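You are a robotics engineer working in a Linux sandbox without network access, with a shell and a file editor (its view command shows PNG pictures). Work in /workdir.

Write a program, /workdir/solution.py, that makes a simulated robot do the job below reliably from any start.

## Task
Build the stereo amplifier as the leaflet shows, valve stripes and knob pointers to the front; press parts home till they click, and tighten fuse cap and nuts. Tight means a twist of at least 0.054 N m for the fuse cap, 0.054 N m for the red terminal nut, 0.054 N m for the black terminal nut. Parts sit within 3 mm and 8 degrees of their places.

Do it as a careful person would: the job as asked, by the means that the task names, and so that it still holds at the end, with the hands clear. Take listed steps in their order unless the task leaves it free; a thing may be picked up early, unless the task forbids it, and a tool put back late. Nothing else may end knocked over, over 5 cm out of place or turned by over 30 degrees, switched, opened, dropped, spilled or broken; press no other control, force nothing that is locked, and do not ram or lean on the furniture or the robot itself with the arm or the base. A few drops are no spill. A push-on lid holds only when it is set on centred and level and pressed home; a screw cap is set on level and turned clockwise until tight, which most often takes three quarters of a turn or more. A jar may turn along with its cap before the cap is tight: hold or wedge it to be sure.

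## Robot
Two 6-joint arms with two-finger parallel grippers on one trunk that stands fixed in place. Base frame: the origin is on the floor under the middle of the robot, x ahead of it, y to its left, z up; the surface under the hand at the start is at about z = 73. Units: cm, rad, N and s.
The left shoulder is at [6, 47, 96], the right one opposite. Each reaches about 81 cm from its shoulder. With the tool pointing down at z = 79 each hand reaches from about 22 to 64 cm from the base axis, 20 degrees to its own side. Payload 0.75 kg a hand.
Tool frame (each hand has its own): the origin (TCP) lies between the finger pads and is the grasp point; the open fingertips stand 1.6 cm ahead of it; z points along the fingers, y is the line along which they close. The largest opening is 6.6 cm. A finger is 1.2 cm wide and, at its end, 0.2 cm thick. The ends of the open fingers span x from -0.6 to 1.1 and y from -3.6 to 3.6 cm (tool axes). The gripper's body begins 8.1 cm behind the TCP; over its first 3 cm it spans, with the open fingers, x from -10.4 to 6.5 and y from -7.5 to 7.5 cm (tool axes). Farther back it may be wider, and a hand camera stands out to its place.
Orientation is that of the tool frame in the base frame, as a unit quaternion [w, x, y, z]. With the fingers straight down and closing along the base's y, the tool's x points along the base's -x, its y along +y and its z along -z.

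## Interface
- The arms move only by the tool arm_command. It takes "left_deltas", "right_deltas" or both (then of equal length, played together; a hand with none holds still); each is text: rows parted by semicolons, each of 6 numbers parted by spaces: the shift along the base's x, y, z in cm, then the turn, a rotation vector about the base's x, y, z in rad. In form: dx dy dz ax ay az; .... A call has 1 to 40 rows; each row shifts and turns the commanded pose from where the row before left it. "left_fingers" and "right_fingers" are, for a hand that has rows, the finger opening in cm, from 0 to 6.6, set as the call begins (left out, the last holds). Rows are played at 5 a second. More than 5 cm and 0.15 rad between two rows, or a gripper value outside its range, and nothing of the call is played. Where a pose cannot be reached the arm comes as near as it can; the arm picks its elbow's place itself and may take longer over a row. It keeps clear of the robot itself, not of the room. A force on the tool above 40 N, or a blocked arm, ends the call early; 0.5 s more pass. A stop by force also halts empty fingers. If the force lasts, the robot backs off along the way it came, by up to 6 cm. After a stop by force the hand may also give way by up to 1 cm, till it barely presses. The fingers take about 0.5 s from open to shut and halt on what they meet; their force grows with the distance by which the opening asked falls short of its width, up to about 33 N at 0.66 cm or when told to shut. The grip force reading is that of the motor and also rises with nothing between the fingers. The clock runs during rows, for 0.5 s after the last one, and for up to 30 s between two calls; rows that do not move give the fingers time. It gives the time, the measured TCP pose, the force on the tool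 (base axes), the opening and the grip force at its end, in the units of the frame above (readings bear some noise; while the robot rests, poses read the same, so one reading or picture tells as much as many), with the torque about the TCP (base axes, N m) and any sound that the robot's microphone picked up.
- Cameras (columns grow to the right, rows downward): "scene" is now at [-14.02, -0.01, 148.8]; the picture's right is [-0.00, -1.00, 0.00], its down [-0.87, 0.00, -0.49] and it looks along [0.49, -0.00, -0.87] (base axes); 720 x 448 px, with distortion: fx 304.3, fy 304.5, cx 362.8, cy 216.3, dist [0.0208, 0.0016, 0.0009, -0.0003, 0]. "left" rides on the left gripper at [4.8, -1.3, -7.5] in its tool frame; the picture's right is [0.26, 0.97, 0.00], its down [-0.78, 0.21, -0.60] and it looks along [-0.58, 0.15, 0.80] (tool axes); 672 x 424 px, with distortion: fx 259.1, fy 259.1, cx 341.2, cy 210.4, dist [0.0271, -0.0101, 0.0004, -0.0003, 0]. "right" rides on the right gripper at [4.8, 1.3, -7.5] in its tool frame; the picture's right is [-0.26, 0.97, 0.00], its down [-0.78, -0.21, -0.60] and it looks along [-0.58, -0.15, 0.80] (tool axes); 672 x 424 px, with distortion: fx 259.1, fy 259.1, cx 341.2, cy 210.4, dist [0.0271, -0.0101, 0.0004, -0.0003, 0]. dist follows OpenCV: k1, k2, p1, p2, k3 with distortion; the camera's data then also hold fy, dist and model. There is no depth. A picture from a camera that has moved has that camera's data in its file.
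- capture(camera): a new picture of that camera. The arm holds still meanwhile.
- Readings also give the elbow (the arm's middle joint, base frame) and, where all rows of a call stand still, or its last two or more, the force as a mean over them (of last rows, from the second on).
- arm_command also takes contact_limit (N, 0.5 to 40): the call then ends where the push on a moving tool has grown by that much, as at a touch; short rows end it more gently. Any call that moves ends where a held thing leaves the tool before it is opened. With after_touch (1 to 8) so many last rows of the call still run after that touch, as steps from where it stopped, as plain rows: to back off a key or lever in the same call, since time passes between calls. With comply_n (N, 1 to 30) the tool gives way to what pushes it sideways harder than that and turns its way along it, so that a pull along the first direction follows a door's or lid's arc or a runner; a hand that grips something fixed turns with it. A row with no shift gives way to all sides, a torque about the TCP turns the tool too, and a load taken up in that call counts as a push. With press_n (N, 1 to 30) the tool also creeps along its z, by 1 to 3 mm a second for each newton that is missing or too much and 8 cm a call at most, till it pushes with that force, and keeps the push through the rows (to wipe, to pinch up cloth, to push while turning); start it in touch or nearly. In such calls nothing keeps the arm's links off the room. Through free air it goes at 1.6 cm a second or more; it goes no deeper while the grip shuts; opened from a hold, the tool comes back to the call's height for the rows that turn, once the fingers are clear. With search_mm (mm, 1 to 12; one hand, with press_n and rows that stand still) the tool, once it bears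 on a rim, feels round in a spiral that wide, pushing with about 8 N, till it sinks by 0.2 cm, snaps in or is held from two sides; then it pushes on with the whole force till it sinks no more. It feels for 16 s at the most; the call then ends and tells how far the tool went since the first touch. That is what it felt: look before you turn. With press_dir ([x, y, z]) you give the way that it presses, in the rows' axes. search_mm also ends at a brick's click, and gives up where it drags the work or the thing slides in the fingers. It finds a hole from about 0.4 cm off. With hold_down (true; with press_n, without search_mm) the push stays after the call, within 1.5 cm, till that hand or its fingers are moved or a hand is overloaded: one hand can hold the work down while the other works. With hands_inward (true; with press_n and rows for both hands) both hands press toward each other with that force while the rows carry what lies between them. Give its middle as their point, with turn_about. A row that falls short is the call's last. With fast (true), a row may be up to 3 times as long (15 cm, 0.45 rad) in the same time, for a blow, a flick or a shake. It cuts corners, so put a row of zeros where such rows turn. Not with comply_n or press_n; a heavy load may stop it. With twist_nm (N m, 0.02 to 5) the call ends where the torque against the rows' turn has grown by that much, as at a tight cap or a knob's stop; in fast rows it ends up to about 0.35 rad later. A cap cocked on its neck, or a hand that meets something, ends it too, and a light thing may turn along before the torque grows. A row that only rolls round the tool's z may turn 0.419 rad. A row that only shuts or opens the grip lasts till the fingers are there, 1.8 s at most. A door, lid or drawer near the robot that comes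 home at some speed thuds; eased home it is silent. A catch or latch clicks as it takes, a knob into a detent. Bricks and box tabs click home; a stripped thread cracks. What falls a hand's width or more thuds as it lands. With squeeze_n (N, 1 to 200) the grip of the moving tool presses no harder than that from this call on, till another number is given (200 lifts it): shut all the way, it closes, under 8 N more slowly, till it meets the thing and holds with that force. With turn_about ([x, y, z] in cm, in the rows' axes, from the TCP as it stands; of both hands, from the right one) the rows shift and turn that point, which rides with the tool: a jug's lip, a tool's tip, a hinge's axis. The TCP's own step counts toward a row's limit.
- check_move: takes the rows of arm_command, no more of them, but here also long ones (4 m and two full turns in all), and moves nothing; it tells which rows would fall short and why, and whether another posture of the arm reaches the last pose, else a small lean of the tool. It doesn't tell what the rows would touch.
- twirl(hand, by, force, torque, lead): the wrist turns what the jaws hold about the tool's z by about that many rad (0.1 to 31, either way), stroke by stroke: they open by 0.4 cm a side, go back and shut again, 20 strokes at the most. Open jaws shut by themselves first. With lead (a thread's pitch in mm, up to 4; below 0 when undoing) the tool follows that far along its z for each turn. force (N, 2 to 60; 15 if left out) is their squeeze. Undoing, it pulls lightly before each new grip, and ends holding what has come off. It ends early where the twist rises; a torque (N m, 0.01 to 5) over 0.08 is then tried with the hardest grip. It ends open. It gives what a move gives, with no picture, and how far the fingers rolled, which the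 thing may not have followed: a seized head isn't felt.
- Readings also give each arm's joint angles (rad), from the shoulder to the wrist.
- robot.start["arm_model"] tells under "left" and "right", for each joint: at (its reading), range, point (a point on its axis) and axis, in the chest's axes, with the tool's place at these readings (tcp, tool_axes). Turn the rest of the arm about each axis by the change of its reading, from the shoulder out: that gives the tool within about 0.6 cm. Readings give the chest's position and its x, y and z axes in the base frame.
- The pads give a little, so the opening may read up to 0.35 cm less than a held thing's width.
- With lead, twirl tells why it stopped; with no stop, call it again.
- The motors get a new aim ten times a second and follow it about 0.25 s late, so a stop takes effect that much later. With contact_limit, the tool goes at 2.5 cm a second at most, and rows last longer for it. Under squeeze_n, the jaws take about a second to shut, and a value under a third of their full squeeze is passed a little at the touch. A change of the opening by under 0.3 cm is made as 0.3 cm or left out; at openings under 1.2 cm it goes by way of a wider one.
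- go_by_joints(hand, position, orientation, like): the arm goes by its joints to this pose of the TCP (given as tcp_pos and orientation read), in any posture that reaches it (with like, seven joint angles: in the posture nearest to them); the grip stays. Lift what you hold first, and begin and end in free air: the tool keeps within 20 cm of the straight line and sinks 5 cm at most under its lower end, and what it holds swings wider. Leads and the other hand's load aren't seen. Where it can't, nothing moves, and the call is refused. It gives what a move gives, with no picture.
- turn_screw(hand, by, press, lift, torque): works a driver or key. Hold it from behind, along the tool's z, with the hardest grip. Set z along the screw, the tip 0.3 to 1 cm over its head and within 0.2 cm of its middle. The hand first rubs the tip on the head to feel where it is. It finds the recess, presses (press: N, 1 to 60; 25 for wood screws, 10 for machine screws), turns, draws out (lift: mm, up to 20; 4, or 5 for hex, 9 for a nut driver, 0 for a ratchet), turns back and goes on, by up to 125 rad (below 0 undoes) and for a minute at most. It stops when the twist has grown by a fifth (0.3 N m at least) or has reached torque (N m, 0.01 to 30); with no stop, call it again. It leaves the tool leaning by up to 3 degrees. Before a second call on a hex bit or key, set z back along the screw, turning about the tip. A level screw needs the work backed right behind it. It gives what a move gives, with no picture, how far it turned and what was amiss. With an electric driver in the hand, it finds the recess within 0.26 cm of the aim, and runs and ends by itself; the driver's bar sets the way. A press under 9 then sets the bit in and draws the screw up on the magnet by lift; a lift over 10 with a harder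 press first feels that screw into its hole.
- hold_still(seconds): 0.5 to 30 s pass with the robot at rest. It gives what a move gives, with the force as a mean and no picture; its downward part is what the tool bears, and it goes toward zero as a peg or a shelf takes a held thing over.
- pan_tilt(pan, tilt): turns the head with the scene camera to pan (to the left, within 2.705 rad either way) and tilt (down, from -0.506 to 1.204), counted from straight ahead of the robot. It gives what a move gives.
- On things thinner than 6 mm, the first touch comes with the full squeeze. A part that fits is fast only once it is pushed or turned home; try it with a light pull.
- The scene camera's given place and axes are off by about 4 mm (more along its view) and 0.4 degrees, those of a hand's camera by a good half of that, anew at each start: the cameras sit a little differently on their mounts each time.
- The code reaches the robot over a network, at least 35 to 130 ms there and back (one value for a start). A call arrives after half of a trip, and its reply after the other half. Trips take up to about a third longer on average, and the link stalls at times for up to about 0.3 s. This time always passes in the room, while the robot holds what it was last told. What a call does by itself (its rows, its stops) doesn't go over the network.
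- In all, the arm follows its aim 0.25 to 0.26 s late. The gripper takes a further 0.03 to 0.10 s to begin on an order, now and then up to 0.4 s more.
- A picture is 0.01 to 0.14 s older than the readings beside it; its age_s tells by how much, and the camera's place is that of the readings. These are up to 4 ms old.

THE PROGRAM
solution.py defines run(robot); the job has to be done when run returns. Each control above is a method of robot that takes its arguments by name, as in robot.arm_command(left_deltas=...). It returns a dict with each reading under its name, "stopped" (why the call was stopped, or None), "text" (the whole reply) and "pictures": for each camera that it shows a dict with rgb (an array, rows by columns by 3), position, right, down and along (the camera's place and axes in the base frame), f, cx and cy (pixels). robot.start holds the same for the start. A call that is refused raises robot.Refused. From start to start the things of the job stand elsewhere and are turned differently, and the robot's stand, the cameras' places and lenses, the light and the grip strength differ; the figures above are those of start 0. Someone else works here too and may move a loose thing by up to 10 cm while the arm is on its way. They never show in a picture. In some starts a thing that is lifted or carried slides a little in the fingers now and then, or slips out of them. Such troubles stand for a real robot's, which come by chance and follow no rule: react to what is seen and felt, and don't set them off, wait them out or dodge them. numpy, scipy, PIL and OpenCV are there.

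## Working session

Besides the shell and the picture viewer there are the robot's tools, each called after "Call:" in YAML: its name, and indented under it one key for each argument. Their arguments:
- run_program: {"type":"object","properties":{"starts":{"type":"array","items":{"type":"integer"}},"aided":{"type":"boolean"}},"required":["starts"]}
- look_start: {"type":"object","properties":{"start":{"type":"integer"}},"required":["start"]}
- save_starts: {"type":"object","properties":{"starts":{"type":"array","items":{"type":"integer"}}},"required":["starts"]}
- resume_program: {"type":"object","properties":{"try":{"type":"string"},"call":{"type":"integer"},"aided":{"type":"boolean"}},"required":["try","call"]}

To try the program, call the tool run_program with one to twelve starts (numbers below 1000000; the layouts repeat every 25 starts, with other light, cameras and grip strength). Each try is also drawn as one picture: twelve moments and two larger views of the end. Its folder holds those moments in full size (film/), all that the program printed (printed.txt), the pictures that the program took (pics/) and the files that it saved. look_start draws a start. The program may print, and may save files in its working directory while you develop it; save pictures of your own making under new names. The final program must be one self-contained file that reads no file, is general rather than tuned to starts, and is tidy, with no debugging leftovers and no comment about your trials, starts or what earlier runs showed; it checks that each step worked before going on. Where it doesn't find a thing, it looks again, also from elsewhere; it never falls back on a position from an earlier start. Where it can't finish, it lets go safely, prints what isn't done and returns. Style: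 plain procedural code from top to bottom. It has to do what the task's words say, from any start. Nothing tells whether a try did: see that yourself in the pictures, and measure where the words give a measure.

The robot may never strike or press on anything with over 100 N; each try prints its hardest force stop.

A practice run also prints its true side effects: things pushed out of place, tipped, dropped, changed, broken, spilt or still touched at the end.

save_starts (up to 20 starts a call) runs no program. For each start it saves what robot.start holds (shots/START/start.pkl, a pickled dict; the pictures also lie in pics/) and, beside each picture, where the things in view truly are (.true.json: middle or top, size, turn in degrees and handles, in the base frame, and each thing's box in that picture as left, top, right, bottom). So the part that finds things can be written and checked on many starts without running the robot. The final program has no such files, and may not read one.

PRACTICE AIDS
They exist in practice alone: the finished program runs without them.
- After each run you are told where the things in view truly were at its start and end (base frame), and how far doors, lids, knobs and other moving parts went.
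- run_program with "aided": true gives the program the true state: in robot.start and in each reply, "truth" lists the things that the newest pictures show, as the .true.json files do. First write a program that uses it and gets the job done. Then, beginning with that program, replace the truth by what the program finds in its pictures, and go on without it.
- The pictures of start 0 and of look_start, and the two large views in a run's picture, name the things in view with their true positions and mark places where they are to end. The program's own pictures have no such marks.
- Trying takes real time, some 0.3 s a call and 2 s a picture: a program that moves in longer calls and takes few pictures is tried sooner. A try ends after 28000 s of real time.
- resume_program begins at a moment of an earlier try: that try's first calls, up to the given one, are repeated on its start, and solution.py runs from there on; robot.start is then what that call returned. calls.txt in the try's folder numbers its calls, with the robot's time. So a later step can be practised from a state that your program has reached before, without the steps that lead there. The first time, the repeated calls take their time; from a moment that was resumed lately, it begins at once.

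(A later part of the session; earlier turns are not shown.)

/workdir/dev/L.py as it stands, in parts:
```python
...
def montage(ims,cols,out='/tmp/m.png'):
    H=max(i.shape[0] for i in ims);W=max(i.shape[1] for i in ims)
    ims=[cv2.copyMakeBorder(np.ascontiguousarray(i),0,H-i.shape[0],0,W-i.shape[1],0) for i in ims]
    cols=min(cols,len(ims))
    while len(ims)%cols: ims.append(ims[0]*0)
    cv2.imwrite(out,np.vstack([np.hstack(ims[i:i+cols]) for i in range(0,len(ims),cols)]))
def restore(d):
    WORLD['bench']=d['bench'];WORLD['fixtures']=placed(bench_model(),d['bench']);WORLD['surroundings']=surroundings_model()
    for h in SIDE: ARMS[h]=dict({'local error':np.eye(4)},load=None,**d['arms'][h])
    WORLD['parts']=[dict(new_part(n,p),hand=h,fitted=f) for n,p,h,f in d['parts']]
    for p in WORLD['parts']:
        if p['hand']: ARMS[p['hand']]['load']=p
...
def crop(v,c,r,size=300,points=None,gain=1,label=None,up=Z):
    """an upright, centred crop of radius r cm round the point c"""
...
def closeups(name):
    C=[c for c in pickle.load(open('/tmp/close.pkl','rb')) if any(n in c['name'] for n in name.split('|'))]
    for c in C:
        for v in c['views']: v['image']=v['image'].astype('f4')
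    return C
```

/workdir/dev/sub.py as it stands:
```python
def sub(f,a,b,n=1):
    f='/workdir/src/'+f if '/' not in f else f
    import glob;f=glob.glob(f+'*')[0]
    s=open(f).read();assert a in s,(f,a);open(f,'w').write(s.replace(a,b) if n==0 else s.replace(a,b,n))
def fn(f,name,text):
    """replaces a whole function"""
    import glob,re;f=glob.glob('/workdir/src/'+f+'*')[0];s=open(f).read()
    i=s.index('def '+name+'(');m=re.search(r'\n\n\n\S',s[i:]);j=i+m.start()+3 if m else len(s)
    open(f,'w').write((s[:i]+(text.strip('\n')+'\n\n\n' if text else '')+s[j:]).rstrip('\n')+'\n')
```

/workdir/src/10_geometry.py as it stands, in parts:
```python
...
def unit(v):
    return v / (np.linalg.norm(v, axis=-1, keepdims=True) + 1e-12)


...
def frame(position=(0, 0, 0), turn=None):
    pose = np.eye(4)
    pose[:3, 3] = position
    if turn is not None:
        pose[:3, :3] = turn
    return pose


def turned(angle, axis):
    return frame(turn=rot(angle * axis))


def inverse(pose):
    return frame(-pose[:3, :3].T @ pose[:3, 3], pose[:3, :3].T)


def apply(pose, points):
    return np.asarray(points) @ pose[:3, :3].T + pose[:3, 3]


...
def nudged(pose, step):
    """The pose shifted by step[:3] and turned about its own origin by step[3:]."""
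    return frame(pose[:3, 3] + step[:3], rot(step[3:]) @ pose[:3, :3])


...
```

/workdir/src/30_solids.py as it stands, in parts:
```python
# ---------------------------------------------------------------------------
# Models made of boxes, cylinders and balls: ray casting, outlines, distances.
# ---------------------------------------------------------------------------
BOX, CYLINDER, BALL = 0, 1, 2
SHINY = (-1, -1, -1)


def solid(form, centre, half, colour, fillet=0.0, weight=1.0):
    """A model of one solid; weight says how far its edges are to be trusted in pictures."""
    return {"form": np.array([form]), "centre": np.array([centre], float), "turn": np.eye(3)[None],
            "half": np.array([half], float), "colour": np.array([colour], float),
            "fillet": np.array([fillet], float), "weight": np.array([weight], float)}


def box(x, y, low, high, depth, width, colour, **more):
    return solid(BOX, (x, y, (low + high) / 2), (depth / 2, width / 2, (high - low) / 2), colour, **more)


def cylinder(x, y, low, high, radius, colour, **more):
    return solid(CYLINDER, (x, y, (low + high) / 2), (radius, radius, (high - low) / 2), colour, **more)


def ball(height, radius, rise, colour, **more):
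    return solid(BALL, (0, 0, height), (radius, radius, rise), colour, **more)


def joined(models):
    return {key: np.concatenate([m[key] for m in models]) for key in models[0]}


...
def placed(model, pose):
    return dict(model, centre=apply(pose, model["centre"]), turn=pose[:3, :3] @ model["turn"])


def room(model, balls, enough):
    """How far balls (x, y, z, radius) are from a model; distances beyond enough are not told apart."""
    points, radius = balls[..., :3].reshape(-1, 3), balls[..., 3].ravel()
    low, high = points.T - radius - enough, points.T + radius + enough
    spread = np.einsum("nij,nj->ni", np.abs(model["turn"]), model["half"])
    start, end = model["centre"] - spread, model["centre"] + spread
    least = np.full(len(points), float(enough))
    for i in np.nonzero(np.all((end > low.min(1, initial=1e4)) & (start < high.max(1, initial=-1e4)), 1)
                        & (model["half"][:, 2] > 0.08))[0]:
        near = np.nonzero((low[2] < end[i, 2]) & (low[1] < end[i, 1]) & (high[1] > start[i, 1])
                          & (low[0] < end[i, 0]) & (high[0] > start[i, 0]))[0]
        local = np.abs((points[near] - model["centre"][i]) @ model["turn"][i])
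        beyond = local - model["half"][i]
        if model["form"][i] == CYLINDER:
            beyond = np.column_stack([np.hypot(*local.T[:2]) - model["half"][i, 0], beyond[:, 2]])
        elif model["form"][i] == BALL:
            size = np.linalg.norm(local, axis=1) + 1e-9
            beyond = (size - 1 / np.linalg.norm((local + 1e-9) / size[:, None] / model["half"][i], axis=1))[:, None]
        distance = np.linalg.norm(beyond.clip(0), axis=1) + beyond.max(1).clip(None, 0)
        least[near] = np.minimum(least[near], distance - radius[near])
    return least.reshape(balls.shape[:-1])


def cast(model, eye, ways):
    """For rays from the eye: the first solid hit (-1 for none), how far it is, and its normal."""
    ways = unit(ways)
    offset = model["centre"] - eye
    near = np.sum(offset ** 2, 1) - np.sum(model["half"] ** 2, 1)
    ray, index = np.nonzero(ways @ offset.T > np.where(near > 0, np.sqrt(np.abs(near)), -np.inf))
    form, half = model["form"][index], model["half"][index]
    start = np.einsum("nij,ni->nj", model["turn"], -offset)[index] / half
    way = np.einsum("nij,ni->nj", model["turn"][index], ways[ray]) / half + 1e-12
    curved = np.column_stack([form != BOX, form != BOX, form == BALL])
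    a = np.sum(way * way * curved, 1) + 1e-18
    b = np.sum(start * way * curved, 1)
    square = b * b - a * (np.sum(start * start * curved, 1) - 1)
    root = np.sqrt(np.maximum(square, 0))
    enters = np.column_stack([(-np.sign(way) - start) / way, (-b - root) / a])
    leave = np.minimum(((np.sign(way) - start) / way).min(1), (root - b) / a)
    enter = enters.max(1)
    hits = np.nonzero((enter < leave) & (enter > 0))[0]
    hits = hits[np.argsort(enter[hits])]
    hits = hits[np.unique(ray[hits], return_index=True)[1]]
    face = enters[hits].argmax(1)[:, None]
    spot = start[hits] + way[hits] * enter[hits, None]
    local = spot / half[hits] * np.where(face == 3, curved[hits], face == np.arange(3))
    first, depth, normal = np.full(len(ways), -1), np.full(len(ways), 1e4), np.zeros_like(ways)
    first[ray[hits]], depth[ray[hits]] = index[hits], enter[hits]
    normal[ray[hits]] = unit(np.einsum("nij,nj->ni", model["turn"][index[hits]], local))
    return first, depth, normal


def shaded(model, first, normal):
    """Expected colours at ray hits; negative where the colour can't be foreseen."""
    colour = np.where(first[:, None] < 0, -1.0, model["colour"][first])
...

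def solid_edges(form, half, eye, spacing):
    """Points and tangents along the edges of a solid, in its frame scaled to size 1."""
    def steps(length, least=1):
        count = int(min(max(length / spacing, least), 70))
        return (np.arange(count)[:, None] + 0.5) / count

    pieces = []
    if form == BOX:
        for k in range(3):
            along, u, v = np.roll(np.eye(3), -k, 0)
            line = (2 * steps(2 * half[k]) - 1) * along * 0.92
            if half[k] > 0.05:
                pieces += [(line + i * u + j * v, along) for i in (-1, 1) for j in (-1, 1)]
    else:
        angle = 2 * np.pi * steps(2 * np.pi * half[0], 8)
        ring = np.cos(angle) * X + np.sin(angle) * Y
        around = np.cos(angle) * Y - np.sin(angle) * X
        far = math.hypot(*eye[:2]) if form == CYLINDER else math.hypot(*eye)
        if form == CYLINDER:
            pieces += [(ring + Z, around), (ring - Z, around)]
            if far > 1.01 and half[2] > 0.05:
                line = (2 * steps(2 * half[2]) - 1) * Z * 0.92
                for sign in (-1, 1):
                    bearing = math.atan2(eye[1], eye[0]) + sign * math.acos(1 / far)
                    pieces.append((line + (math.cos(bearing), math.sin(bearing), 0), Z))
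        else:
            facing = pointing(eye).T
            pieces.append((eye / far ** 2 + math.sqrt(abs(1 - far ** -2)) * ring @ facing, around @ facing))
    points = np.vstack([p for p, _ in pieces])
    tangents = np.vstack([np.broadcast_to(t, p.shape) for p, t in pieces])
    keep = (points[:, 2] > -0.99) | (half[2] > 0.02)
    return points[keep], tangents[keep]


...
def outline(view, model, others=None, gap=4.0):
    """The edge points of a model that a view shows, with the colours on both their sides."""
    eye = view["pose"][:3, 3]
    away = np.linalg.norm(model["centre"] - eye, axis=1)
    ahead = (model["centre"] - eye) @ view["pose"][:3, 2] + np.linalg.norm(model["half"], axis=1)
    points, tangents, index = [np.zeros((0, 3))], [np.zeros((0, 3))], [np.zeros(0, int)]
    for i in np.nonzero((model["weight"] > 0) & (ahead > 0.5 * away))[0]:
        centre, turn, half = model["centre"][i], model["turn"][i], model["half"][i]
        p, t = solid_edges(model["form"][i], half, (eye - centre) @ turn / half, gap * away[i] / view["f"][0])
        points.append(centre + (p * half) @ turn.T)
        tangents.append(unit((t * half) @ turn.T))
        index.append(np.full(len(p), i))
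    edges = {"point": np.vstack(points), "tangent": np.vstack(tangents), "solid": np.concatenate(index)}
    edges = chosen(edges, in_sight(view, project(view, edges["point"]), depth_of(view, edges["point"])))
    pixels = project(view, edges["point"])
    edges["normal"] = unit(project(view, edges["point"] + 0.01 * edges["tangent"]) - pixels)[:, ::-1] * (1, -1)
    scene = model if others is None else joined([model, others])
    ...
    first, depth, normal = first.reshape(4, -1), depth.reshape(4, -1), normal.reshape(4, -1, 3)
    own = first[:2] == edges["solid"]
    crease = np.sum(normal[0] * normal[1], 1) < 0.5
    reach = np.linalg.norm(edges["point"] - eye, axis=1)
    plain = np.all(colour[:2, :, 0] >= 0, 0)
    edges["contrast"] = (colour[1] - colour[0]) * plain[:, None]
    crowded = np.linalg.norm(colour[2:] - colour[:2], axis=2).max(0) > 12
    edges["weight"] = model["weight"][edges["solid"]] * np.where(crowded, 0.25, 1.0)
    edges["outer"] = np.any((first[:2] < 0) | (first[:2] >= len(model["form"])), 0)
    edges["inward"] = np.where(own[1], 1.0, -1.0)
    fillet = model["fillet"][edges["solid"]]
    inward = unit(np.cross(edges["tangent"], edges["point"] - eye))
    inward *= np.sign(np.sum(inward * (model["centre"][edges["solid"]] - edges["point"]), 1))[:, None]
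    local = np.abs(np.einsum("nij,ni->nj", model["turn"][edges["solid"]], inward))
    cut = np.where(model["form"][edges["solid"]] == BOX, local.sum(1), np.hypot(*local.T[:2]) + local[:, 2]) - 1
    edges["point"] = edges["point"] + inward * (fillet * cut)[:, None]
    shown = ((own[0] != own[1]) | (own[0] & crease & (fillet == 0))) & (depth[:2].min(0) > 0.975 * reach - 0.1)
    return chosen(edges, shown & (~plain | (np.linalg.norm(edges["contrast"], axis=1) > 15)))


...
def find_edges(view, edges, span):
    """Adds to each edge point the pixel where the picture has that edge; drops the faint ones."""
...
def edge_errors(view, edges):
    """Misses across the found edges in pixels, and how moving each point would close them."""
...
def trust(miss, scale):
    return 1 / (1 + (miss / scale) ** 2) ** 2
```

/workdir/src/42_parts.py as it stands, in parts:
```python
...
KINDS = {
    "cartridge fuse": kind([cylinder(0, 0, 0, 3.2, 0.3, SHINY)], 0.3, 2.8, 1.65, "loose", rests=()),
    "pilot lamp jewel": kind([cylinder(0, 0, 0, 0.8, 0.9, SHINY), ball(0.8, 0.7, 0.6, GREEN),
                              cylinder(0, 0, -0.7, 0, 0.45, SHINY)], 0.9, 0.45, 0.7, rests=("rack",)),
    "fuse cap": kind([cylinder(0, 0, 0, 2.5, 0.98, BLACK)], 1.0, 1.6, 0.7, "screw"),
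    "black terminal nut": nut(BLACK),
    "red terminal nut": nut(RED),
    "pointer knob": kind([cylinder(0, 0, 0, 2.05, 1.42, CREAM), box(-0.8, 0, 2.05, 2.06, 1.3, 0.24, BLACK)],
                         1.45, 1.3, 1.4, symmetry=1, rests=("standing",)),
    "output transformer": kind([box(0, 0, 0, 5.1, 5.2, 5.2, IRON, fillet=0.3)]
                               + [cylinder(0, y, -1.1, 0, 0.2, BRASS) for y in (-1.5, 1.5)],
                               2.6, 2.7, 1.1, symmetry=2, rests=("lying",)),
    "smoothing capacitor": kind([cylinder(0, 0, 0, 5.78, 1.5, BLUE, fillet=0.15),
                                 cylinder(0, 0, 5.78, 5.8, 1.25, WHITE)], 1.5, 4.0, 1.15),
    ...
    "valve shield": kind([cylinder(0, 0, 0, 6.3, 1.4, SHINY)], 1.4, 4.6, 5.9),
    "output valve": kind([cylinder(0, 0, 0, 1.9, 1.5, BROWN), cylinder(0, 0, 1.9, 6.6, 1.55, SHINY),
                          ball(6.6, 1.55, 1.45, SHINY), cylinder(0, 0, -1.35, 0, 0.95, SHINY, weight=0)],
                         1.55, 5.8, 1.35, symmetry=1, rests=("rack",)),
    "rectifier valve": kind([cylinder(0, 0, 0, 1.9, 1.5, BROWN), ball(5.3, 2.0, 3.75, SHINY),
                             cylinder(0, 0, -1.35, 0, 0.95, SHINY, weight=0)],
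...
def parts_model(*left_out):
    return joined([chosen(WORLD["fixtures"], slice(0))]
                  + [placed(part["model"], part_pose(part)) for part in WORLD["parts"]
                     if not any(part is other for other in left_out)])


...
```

View /tmp/m1.png

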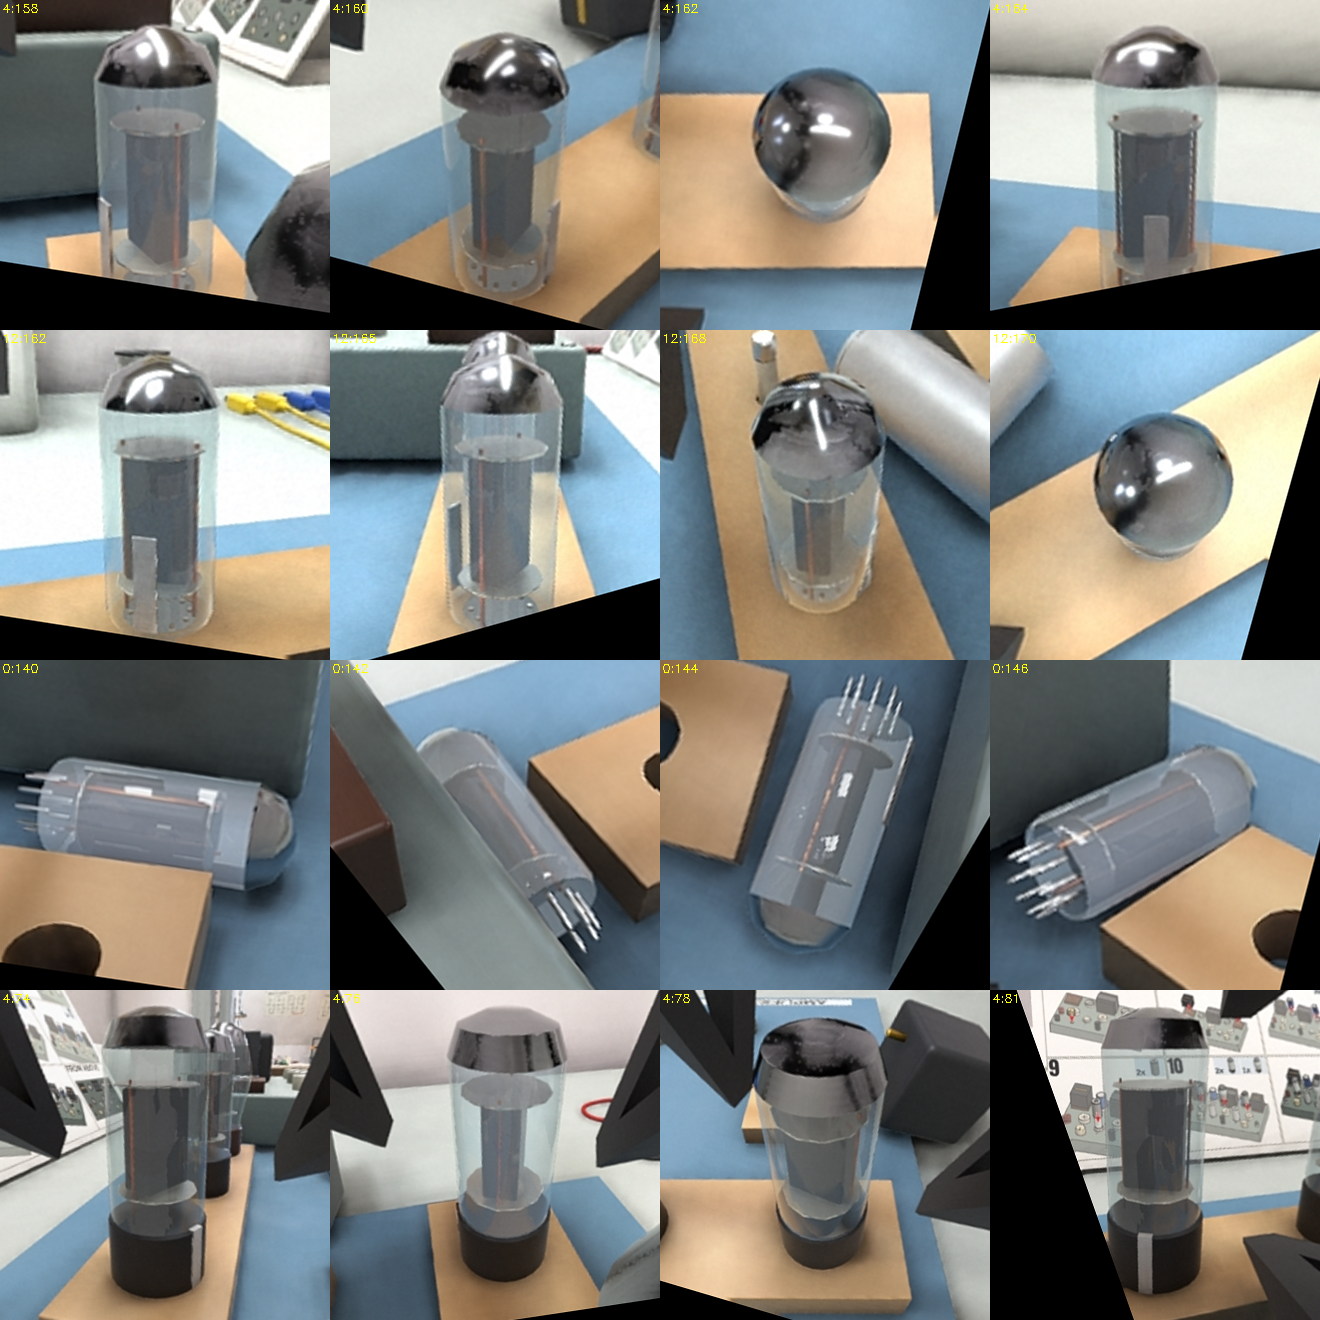

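View /tmp/m.png

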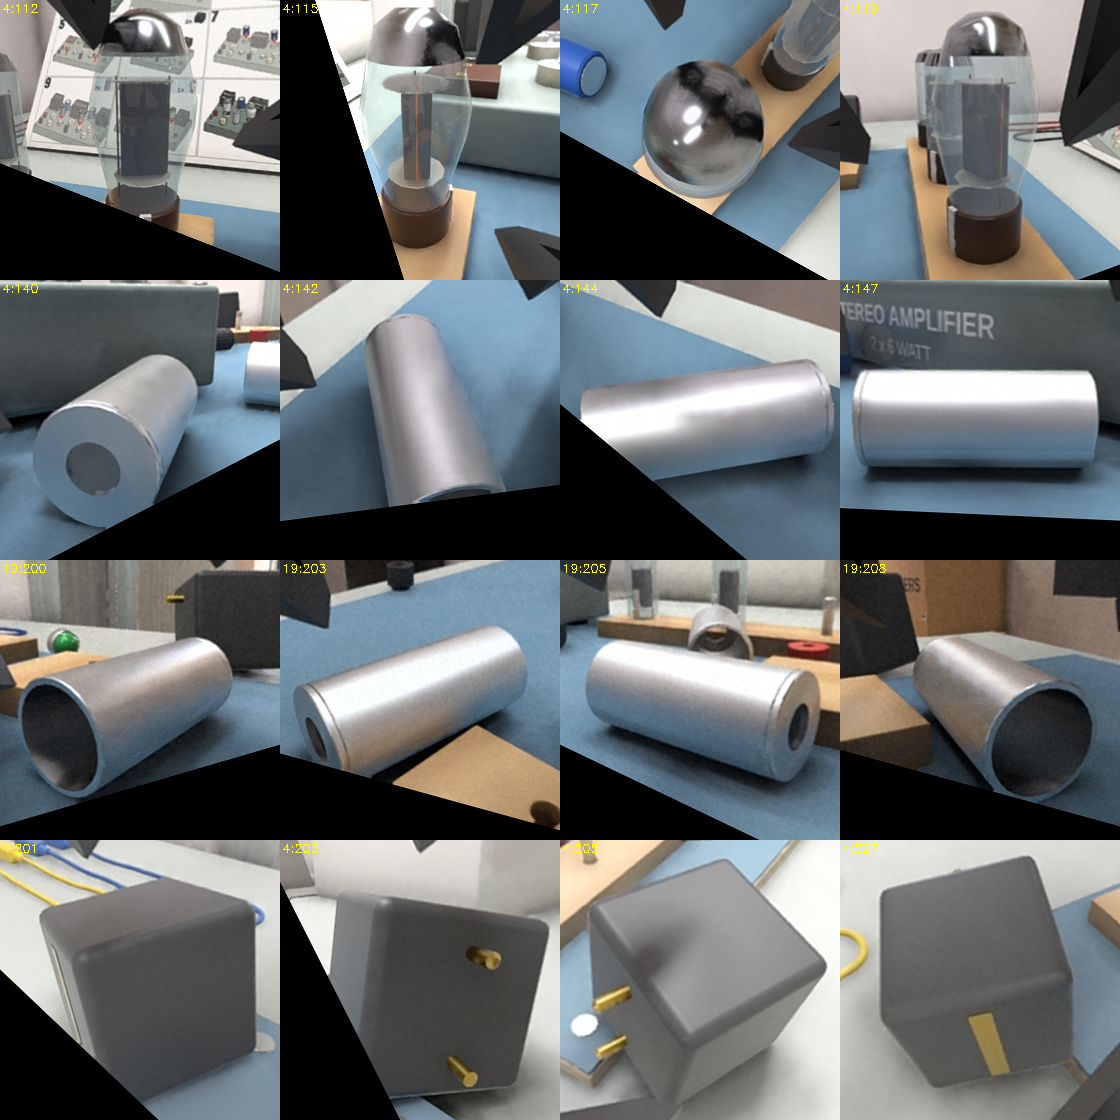

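```bash
cd /workdir/dev; python3 - <<'E'
from sub import *
sub('30','# Models made of boxes, cylinders and balls','# Models made of boxes, cylinders, cones and balls')
sub('30','SHINY = (-1, -1, -1)','SHINY, GLASS = (-1, -1, -1), (-2, -2, -2)')
sub('30','fillet=0.0, weight=1.0):','fillet=0.0, weight=1.0, taper=0.0):')
sub('30','''"weight": np.array([weight], float)}''','''"weight": np.array([weight], float),
            "taper": np.array([taper], float)}''')
sub('30','''def ball(height, radius, rise, colour, **more):
    return solid(BALL, (0, 0, height), (radius, radius, rise), colour, **more)
''','''def lathed(profile, colour, **more):
    """A round body on the z axis, from the heights and radii of its profile."""
    return joined([cylinder(0, 0, low, high, (r + s) / 2, colour, taper=(s - r) / (s + r), **more)
                   for (low, r), (high, s) in zip(profile, profile[1:])])
''')
sub('30','''np.abs(model["turn"]), model["half"])
''','''np.abs(model["turn"]), widest(model))
''')
sub('30','''def room(model''','''def widest(model):
    return model["half"] * (1 + np.outer(np.abs(model["taper"]), (1, 1, 0)))


def room(model''')
sub('30','''        local = np.abs((points[near] - model["centre"][i]) @ model["turn"][i])
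        beyond = local - model["half"][i]
        if model["form"][i] == CYLINDER:
            beyond = np.column_stack([np.hypot(*local.T[:2]) - model["half"][i, 0], beyond[:, 2]])
        elif model["form"][i] == BALL:
            size = np.linalg.norm(local, axis=1) + 1e-9
            beyond = (size - 1 / np.linalg.norm((local + 1e-9) / size[:, None] / model["half"][i], axis=1))[:, None]
''','''        local, half = (points[near] - model["centre"][i]) @ model["turn"][i], model["half"][i]
        beyond = np.abs(local) - half
        if model["form"][i] == CYLINDER:
            girth = half[0] * (1 + model["taper"][i] * (local[:, 2] / half[2]).clip(-1, 1))
            beyond = np.column_stack([np.hypot(*local.T[:2]) - girth, beyond[:, 2]])
        elif model["form"][i] == BALL:
            beyond = np.linalg.norm(local, axis=1, keepdims=True) - half[0]
''')
fn('30','cast','''
def cast(model, eye, ways):
    """For rays from the eye: the first solid hit (-1 for none), how far it is, and its normal."""
    ways = unit(ways)
    offset = model["centre"] - eye
    near = np.sum(offset ** 2, 1) - np.sum(widest(model) ** 2, 1)
    ray, index = np.nonzero(ways @ offset.T > np.where(near > 0, np.sqrt(np.abs(near)), -np.inf))
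    form, half, taper = model["form"][index], model["half"][index], model["taper"][index]
    start = np.einsum("nij,ni->nj", model["turn"], -offset)[index] / half
    way = np.einsum("nij,ni->nj", model["turn"][index], ways[ray]) / half + 1e-12
    curved = np.column_stack([form != BOX, form != BOX, form == BALL])
    girth, growth = 1 + taper * start[:, 2], taper * way[:, 2]
    a = np.sum(way * way * curved, 1) - growth ** 2 + 1e-18
    b = np.sum(start * way * curved, 1) - girth * growth
    root = np.sqrt(np.maximum(b * b - a * (np.sum(start * start * curved, 1) - girth ** 2), 0))
    walls = np.sign(way) * (1 + curved)
    enters = np.column_stack([(-walls - start) / way, np.where((a > 0) | (growth > 0), (-b - root) / a, -1e9)])
    leave = np.minimum(((walls - start) / way).min(1), np.where((a > 0) | (growth < 0), (root - b) / a, 1e9))
    enter = enters.max(1)
    hits = np.nonzero((enter < leave) & (enter > 0))[0]
    hits = hits[np.argsort(enter[hits])]
    hits = hits[np.unique(ray[hits], return_index=True)[1]]
    face = enters[hits].argmax(1)[:, None]
    outward = (start[hits] + way[hits] * enter[hits, None]) * curved[hits]
    outward[:, 2] -= (taper * (girth + growth * enter))[hits]
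    local = np.where(face == 3, outward, -walls[hits] * (face == np.arange(3))) / half[hits]
    first, depth, normal = np.full(len(ways), -1), np.full(len(ways), 1e4), np.zeros_like(ways)
    first[ray[hits]], depth[ray[hits]] = index[hits], enter[hits]
    normal[ray[hits]] = unit(np.einsum("nij,nj->ni", model["turn"][index[hits]], local))
    return first, depth, normal
''')
sub('30','def solid_edges(form, half, eye, spacing):','def solid_edges(form, half, taper, eye, spacing):')
sub('30','''            pieces += [(ring + Z, around), (ring - Z, around)]
            if far > 1.01 and half[2] > 0.05:
                line = (2 * steps(2 * half[2]) - 1) * Z * 0.92
                for sign in (-1, 1):
                    bearing = math.atan2(eye[1], eye[0]) + sign * math.acos(1 / far)
                    pieces.append((line + (math.cos(bearing), math.sin(bearing), 0), Z))
''','''            pieces += [(ring * (1 + taper) + Z, around), (ring * (1 - taper) - Z, around)]
            girth = 1 + taper * eye[2]
            for sign in (-1, 1) if far > 1.01 * abs(girth) and half[2] > 0.05 else ():
                bearing = math.atan2(eye[1], eye[0]) + sign * math.acos(girth / far)
                side = math.cos(bearing) * X + math.sin(bearing) * Y
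                along = Z + taper * side
                pieces.append((side + (2 * steps(2 * half[2]) - 1) * along * 0.92, along))
''')
s=open('../src/30_solids.py').read()
i=s.index('        far = math.hypot(*eye[:2]) if');j=s.index('    points = np.vstack([p for p, _ in pieces])')
body=s[i:j].split('\n');k=[n for n,l in enumerate(body) if l.strip()=='else:'][0]
s=s[:i]+'        far = math.hypot(*eye[:2])\n'+''.join(l[4:]+'\n' for l in body[2:k])+s[j:]
open('../src/30_solids.py','w').write(s)
sub('30','''        p, t = solid_edges(model["form"][i], half, (eye - centre) @ turn / half, gap * away[i] / view["f"][0])''','''        p, t = solid_edges(model["form"][i], half, model["taper"][i], (eye - centre) @ turn / half,
                           gap * away[i] / view["f"][0])''')
sub('30','''    edges["outer"] = np.any((first[:2] < 0) | (first[:2] >= len(model["form"])), 0)
    edges["inward"] = np.where(own[1], 1.0, -1.0)
''','')
sub('30','''    shown = ((own[0] != own[1]) | (own[0] & crease & (fillet == 0))) & (depth[:2].min(0) > 0.975 * reach - 0.1)
''','''    alike = np.all(scene["colour"][first[0]] == scene["colour"][first[1]], 1) & (np.abs(depth[0] - depth[1]) < 0.3)
    shown = own.any(0) & (~alike | (crease & (fillet == 0))) & (depth[:2].min(0) > 0.975 * reach - 0.1)
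''')
E
cat > dims.py <<'E'
"""fits the numbers marked with ~ in a model's text to the close-ups"""
from L import *
import re
BLUE, CREAM, GREEN, IRON, MICA, EBONY, GOLD = (50, 80, 165), (240, 225, 190), (40, 150, 55), (85, 85, 92), (150,150,150), (60,50,48), (200,160,60)
M={
'fuse cap':'[cylinder(0,0,0,~2.5,~.97,BLACK),cylinder(0,0,-.01,0,~.6,HOLE)]',
'red terminal':'[cylinder(0,0,~.3,~1.6,~.88,RED),cylinder(0,0,0,.31,~.62,RED),cylinder(0,0,1.6,1.65,~.26,HOLE)]',
'black terminal':'[cylinder(0,0,~.3,~1.6,~.88,BLACK),cylinder(0,0,0,.31,~.62,BLACK),cylinder(0,0,-.01,0,~.26,HOLE)]',
'jewel':'[cylinder(0,0,0,~.9,~.9,SHINY),cylinder(0,0,~-.6,0,~.45,SHINY),lathed([(.85,~.72),(~1.35,~.55),(~1.6,.1)],GREEN)]',
'cartridge':'[cylinder(0,0,~2.55,~3.2,~.31,SHINY),cylinder(0,0,.65,2.55,~.28,SHINY),cylinder(0,0,0,.65,.31,SHINY)]',
'knob':'[lathed([(0,~1.44),(~2.0,~1.38)],CREAM),box(~-.8,0,2.06,2.07,~1.2,~.24,BLACK)]',
'capacitor':'[cylinder(0,0,0,~5.75,~1.5,BLUE,fillet=.15),cylinder(0,0,5.8,5.81,~1.25,WHITE)]',
'shield':'[cylinder(0,0,0,~6.28,~1.4,SHINY),cylinder(0,0,-.01,0,~1.25,BLACK),cylinder(0,0,6.33,6.34,~.55,BLACK)]',
'transformer':'[box(0,0,0,~5.0,~5.2,~5.2,IRON,fillet=.3),box(0,0,5.15,5.16,~.5,~4.2,GOLD)]+[cylinder(0,y*~1.5,~-1.1,0,~.18,BRASS) for y in (-1,1)]',
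'small':'[lathed([(~4,~1.03),(~4.6,~.72),(~4.95,~.25)],SHINY),box(0,0,.65,3.25,~.7,~1.25,IRON,weight=.5),cylinder(0,0,0,4,~1.03,GLASS,weight=.5),box(~-1.06,0,.1,~1.85,.02,~.4,SHINY,weight=.3)]+[cylinder(0,0,z,z+.03,~.83,SHINY,weight=.5) for z in (~.6,~3.3)]',
'output valve':'[cylinder(0,0,0,~2,~1.55,EBONY),lathed([(~7.2,~1.47),(~7.95,~1.2),(~8.25,~.5)],SHINY),box(0,0,2.9,6.2,~1,~1.8,IRON,weight=.5),cylinder(0,0,2,7.2,~1.45,GLASS,weight=.5),box(-1.58,0,~.1,~1.95,.02,~.45,WHITE)]+[cylinder(0,0,z,z+.03,~1.2,SHINY,weight=.5) for z in (~2.8,~6.3)]',
'rectifier':'[cylinder(0,0,0,~2,~1.55,BROWN),lathed([(~7.6,~1.62),(~8.8,~1.),(~9.25,~.3)],SHINY),box(0,0,2.9,6.8,~1,~1.8,IRON,weight=.5),lathed([(2,~1.4),(~4.7,~2.),(~6.,~1.98),(7.6,1.62)],GLASS,weight=.5),box(-1.58,0,~.1,~1.95,.02,~.45,WHITE)]+[cylinder(0,0,z,z+.03,~1.2,SHINY,weight=.5) for z in (~2.8,~6.9)]',
}
def edges_of(v,m,pose,oth,gap=3):
    g=m['colour'][:,0]==-2;m=placed(m,pose)
    return joined([outline(v,dict(m,weight=m['weight']*g),oth,gap),outline(v,dict(m,weight=m['weight']*~g,centre=m['centre']+1e3*g[:,None]),oth,gap)])
ims=[];ALL=closeups('|'.join(sys.argv[1:]))
for name in sys.argv[1:]:
    txt=M[name];p0=np.array([float(x) for x in re.findall(r'~(-?[\d.]+)',txt)]);p=p0.copy();n=len(p)
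    def text(p,f='%.6f'): it=iter(p);return re.sub(r'~-?[\d.]+',lambda m:f%next(it),txt)
    model=lambda p:joined(eval(text(p)))
    C=[c for c in ALL if name in c['name']][:6];m=model(p);mid=Z*((m['centre']+m['half'])[:,2].max()+(0 if 'valve' in C[0]['name'] else (m['centre']-m['half'])[:,2].min()))/2
    for c in C:
        restore(c['views'][0]['state']);k=KINDS[c['name']];me=[q for q in WORLD['parts'] if np.allclose(q['pose'],c['pose'])][0];c['oth']=joined([WORLD['fixtures'],parts_model(me)])
        ctr=c['pose']@frame(Z*(k['top']+k['foot'])/2) if 'valve' not in c['name'] or 'shield' in name else c['pose']@frame(mid)
        H=[ctr@turned(a,X)@turned(b,Z)@frame(-mid) for a in ((0,np.pi) if abs(ctr[2,2])<.5 else (0,)) for b in ((0,np.pi/2) if 'trans' in name else (0,))]
        c['pose']=max(H,key=lambda T:sum(find_edges(v,e,4)['weight'].sum()-.5*e['weight'].sum() for v in c['views'] for e in [edges_of(v,m,T,c['oth'])]))
    for span,free in ((7,0),(4,0),(4,1),(3,1),(2,1),(2,1)):
        m=model(p);dm=[model(p+1e-3*d) for d in np.eye(n)];A=np.diag(np.r_[np.ones(n)/(.15 if free else 1e-4)**2,np.tile(np.repeat([.2,.03],3)**-2,len(C))]);b=np.zeros(len(A));b[:n]=(p0-p)/.15**2;sc=[]
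        for i,c in enumerate(C):
            got=tot=0;Ai=0;bi=0
            for v in c['views']:
                ex=edges_of(v,m,c['pose'],c['oth']);e=find_edges(v,ex,span);miss,sl=edge_errors(v,e);s=e['solid']
                u=(apply(inverse(c['pose']),e['point'])-m['centre'][s])/m['half'][s];u[:,:2]/=1+m['taper'][s,None]*u[:,2:]
                P=lambda m:m['centre'][s]+m['half'][s]*u*(1+m['taper'][s,None]*u[:,2:]*(1,1,0))
                J=np.zeros((len(s),len(A)));J[:,:n]=np.array([np.sum((P(d)-P(m))@c['pose'][:3,:3].T*sl,1)*1e3 for d in dm]).T
                J[:,n+6*i:n+6*i+6]=np.c_[sl,np.cross(e['point']-c['pose'][:3,3],sl)];w=e['weight']*trust(miss,.5*span+.3)
                Ai=Ai+J.T@(J*w[:,None]);bi=bi+J.T@(w*miss);got+=np.sum(e['weight']*trust(miss,1.5));tot+=ex['weight'].sum()
            sc.append(got/tot);k=1 if got/tot>.25 or not free else .01;A+=Ai*k;b+=bi*k
        x=np.linalg.solve(A,b);p+=x[:n]
        for i,c in enumerate(C): c['pose']=nudged(c['pose'],x[n+6*i:n+6*i+6])
    print(name,text(p,'%.2f'),'\n   ',np.round(sc,2),'z',np.round([c['pose'][2,3] if abs(c['pose'][2,2])>.9 else apply(c['pose'],mid)[2] for c in C],2),[apply(inverse(c['views'][0]['state']['bench']),c['pose'][:3,3])[:2].round(2).tolist() for c in C if name in ('small','output valve','rectifier','cartridge')])
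    c=C[int(np.argmax(sc))]
    ims+=[crop(v,apply(c['pose'],mid),np.abs(np.r_[mid[2],m['half'][0,0]*1.4]).max()*1.2+.2,300,[edges_of(v,model(p),c['pose'],c['oth'])['point']],1.3) for v in c['views'][:2]]
montage(ims,4)
E
time python3 dims.py small "output valve" rectifier jewel knob transformer; cp /tmp/m.png /tmp/m1.png;  python3 dims.py "fuse cap" "red terminal" "black terminal" cartridge capacitor shield
```

```text
Traceback (most recent call last):
  File "/workdir/dev/dims.py", line 2, in <module>
    from L import *
  File "/workdir/dev/L.py", line 2, in <module>
    for _f in sorted(glob.glob('/workdir/src/[0-8]*.py')): exec(compile(open(_f).read(),_f,'exec'))
                                                           ~~~~^^^^^^^^^^^^^^^^^^^^^^^^^^^^^^^^^^^^
  File "/workdir/src/42_parts.py", line 25, in <module>
    "pilot lamp jewel": kind([cylinder(0, 0, 0, 0.8, 0.9, SHINY), ball(0.8, 0.7, 0.6, GREEN),
                                                                  ^^^^
NameError: name 'ball' is not defined. Did you mean: 'all'?

real	0m0.636s
user	0m0.637s
sys	0m0.065s
Traceback (most recent call last):
  File "/workdir/dev/dims.py", line 2, in <module>
    from L import *
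  File "/workdir/dev/L.py", line 2, in <module>
    for _f in sorted(glob.glob('/workdir/src/[0-8]*.py')): exec(compile(open(_f).read(),_f,'exec'))
                                                           ~~~~^^^^^^^^^^^^^^^^^^^^^^^^^^^^^^^^^^^^
  File "/workdir/src/42_parts.py", line 25, in <module>
    "pilot lamp jewel": kind([cylinder(0, 0, 0, 0.8, 0.9, SHINY), ball(0.8, 0.7, 0.6, GREEN),
                                                                  ^^^^
NameError: name 'ball' is not defined. Did you mean: 'all'?
```

View /tmp/m1.png

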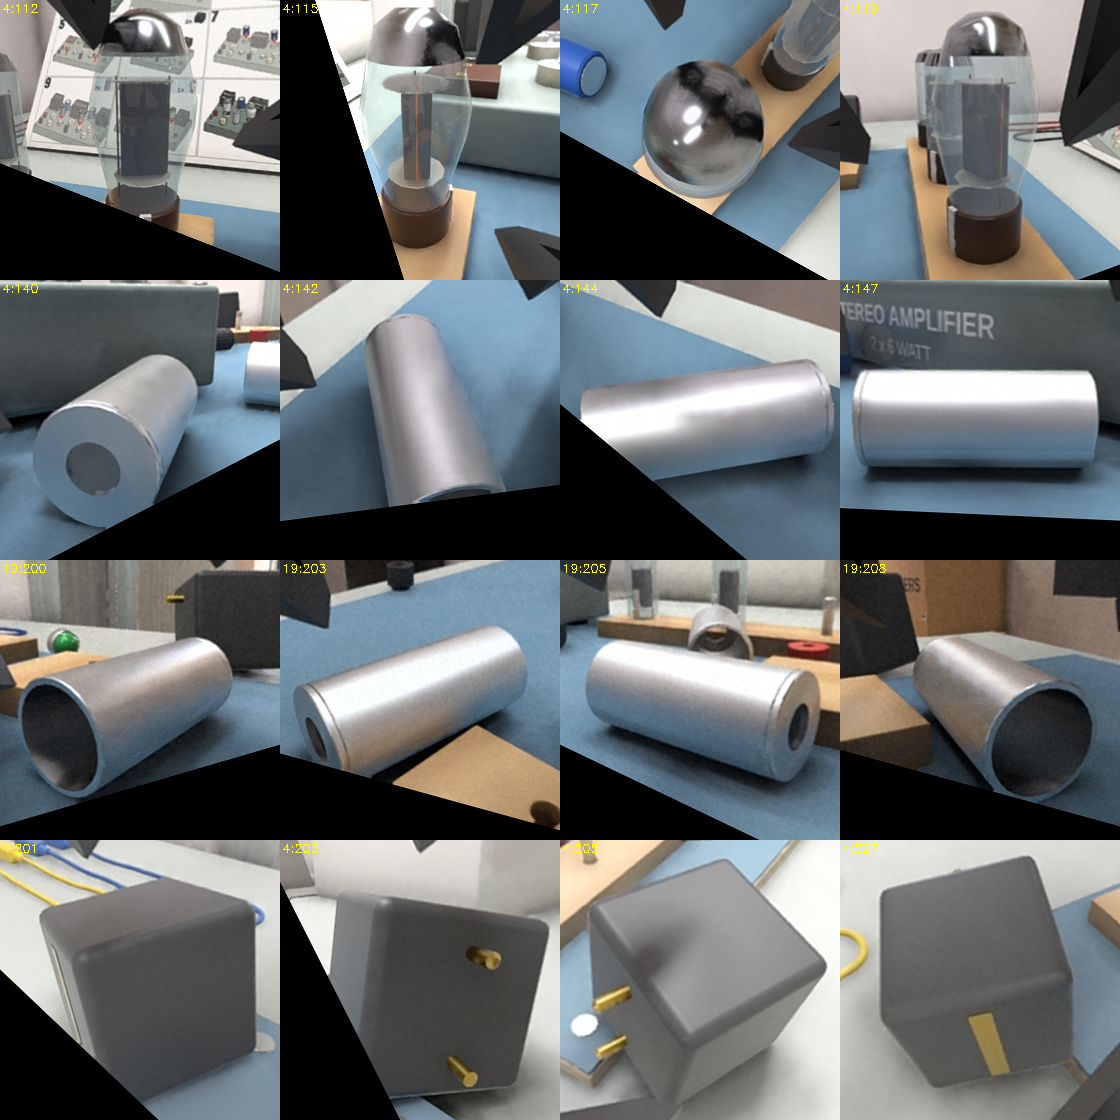

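```bash
cd /workdir/dev; sed -i 's/^BLUE, CREAM/ball = lambda h, r, z, c: cylinder(0, 0, h - z, h + z, r, c)\nBLUE, CREAM/' ../src/42_parts.py; rm /tmp/m.png /tmp/m1.png; time python3 dims.py small "output valve" rectifier jewel knob transformer && cp /tmp/m.png /tmp/m1.png &&  python3 dims.py "fuse cap" "red terminal" "black terminal" cartridge capacitor shield
```

```text
small [lathed([(4.01,1.05),(4.52,0.74),(4.83,0.20)],SHINY),box(0,0,.65,3.25,0.59,1.27,IRON,weight=.5),cylinder(0,0,0,4,1.04,GLASS,weight=.5),box(-1.05,0,.1,1.89,.02,0.43,SHINY,weight=.3)]+[cylinder(0,0,z,z+.03,0.81,SHINY,weight=.5) for z in (0.60,3.21)] 
    [0.56 0.43 0.63 0.66 0.58 0.54] z [75.25 75.25 75.27 75.28 75.26 75.27] [[7.28, -23.01], [7.31, -29.49], [7.28, -23.0], [7.3, -29.47], [7.25, -23.0], [7.3, -29.49]]
output valve [cylinder(0,0,0,1.95,1.53,EBONY),lathed([(7.10,1.46),(7.91,1.15),(8.20,0.49)],SHINY),box(0,0,2.9,6.2,1.00,1.73,IRON,weight=.5),cylinder(0,0,2,7.2,1.46,GLASS,weight=.5),box(-1.58,0,0.16,1.93,.02,0.44,WHITE)]+[cylinder(0,0,z,z+.03,1.21,SHINY,weight=.5) for z in (2.79,6.21)] 
    [0.25 0.37 0.43 0.46 0.42 0.44] z [75.59 75.57 75.6  75.62 75.62 75.59] [[7.2, 39.01], [7.33, 31.49], [7.26, 38.95], [7.28, 31.49], [7.31, 38.96], [7.31, 31.47]]
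rectifier [cylinder(0,0,0,1.92,1.53,BROWN),lathed([(7.59,1.61),(8.68,1.07),(9.26,0.23)],SHINY),box(0,0,2.9,6.8,0.98,1.79,IRON,weight=.5),lathed([(2,1.40),(4.84,1.93),(5.93,1.99),(7.6,1.62)],GLASS,weight=.5),box(-1.58,0,0.06,1.89,.02,0.43,WHITE)]+[cylinder(0,0,z,z+.03,1.16,SHINY,weight=.5) for z in (2.95,6.86)] 
    [0.44 0.58 0.52 0.47] z [75.6  75.58 75.59 75.59] [[7.32, 23.99], [7.29, 24.0], [7.31, 24.0], [7.32, 23.98]]
jewel [cylinder(0,0,0,0.87,0.89,SHINY),cylinder(0,0,-0.63,0,0.47,SHINY),lathed([(.85,0.75),(1.32,0.56),(1.51,.1)],GREEN)] 
    [0.59] z [74.87] []
knob [lathed([(0,1.50),(2.02,1.35)],CREAM),box(-0.74,0,2.06,2.07,1.32,0.27,BLACK)] 
    [0.47 0.46 0.13 0.49 0.46 0.46] z [74.04 74.06 74.07 74.05 74.05 74.04] []
transformer [box(0,0,0,5.05,5.11,5.11,IRON,fillet=.3),box(0,0,5.15,5.16,0.61,3.99,GOLD)]+[cylinder(0,y*1.47,-1.05,0,0.17,BRASS) for y in (-1,1)] 
    [0.09 0.13 0.12 0.12 0.71 0.27] z [76.64 76.34 76.64 76.04 76.61 76.16] []
fuse cap [cylinder(0,0,0,2.48,0.97,BLACK),cylinder(0,0,-.01,0,0.60,HOLE)] 
    [0.15 0.11 0.12 0.07] z [75.01 75.01 75.   75.09] []
red terminal [cylinder(0,0,0.36,1.60,0.88,RED),cylinder(0,0,0,.31,0.57,RED),cylinder(0,0,1.6,1.65,0.25,HOLE)] 
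    [0.68 0.78 0.59 0.71] z [73.96 73.98 73.98 73.97] []
black terminal [cylinder(0,0,0.32,1.57,0.88,BLACK),cylinder(0,0,0,.31,0.61,BLACK),cylinder(0,0,-.01,0,0.21,HOLE)] 
    [0.32 0.74 0.71 0.71] z [74.6  74.03 74.02 74.  ] []
cartridge [cylinder(0,0,2.56,3.19,0.30,SHINY),cylinder(0,0,.65,2.55,0.29,SHINY),cylinder(0,0,0,.65,.31,SHINY)] 
    [0.5  0.78 0.56 0.64] z [74.   73.95 73.96 73.94] [[7.36, -35.51], [7.31, -35.48], [7.31, -35.52], [7.32, -35.52]]
capacitor [cylinder(0,0,0,5.78,1.46,BLUE,fillet=.15),cylinder(0,0,5.8,5.81,1.20,WHITE)] 
    [0.47 0.43 0.62 0.49 0.58 0.53] z [75.52 75.48 74.   75.48 75.53 75.51] []
shield [cylinder(0,0,0,6.27,1.38,SHINY),cylinder(0,0,-.01,0,1.25,BLACK),cylinder(0,0,6.33,6.34,0.56,BLACK)] 
    [0.63 0.6  0.23 0.7  0.25 0.16] z [75.41 75.41 75.31 75.38 75.41 75.42] []
real	0m17.043s
user	0m29.587s
sys	0m1.136s
```

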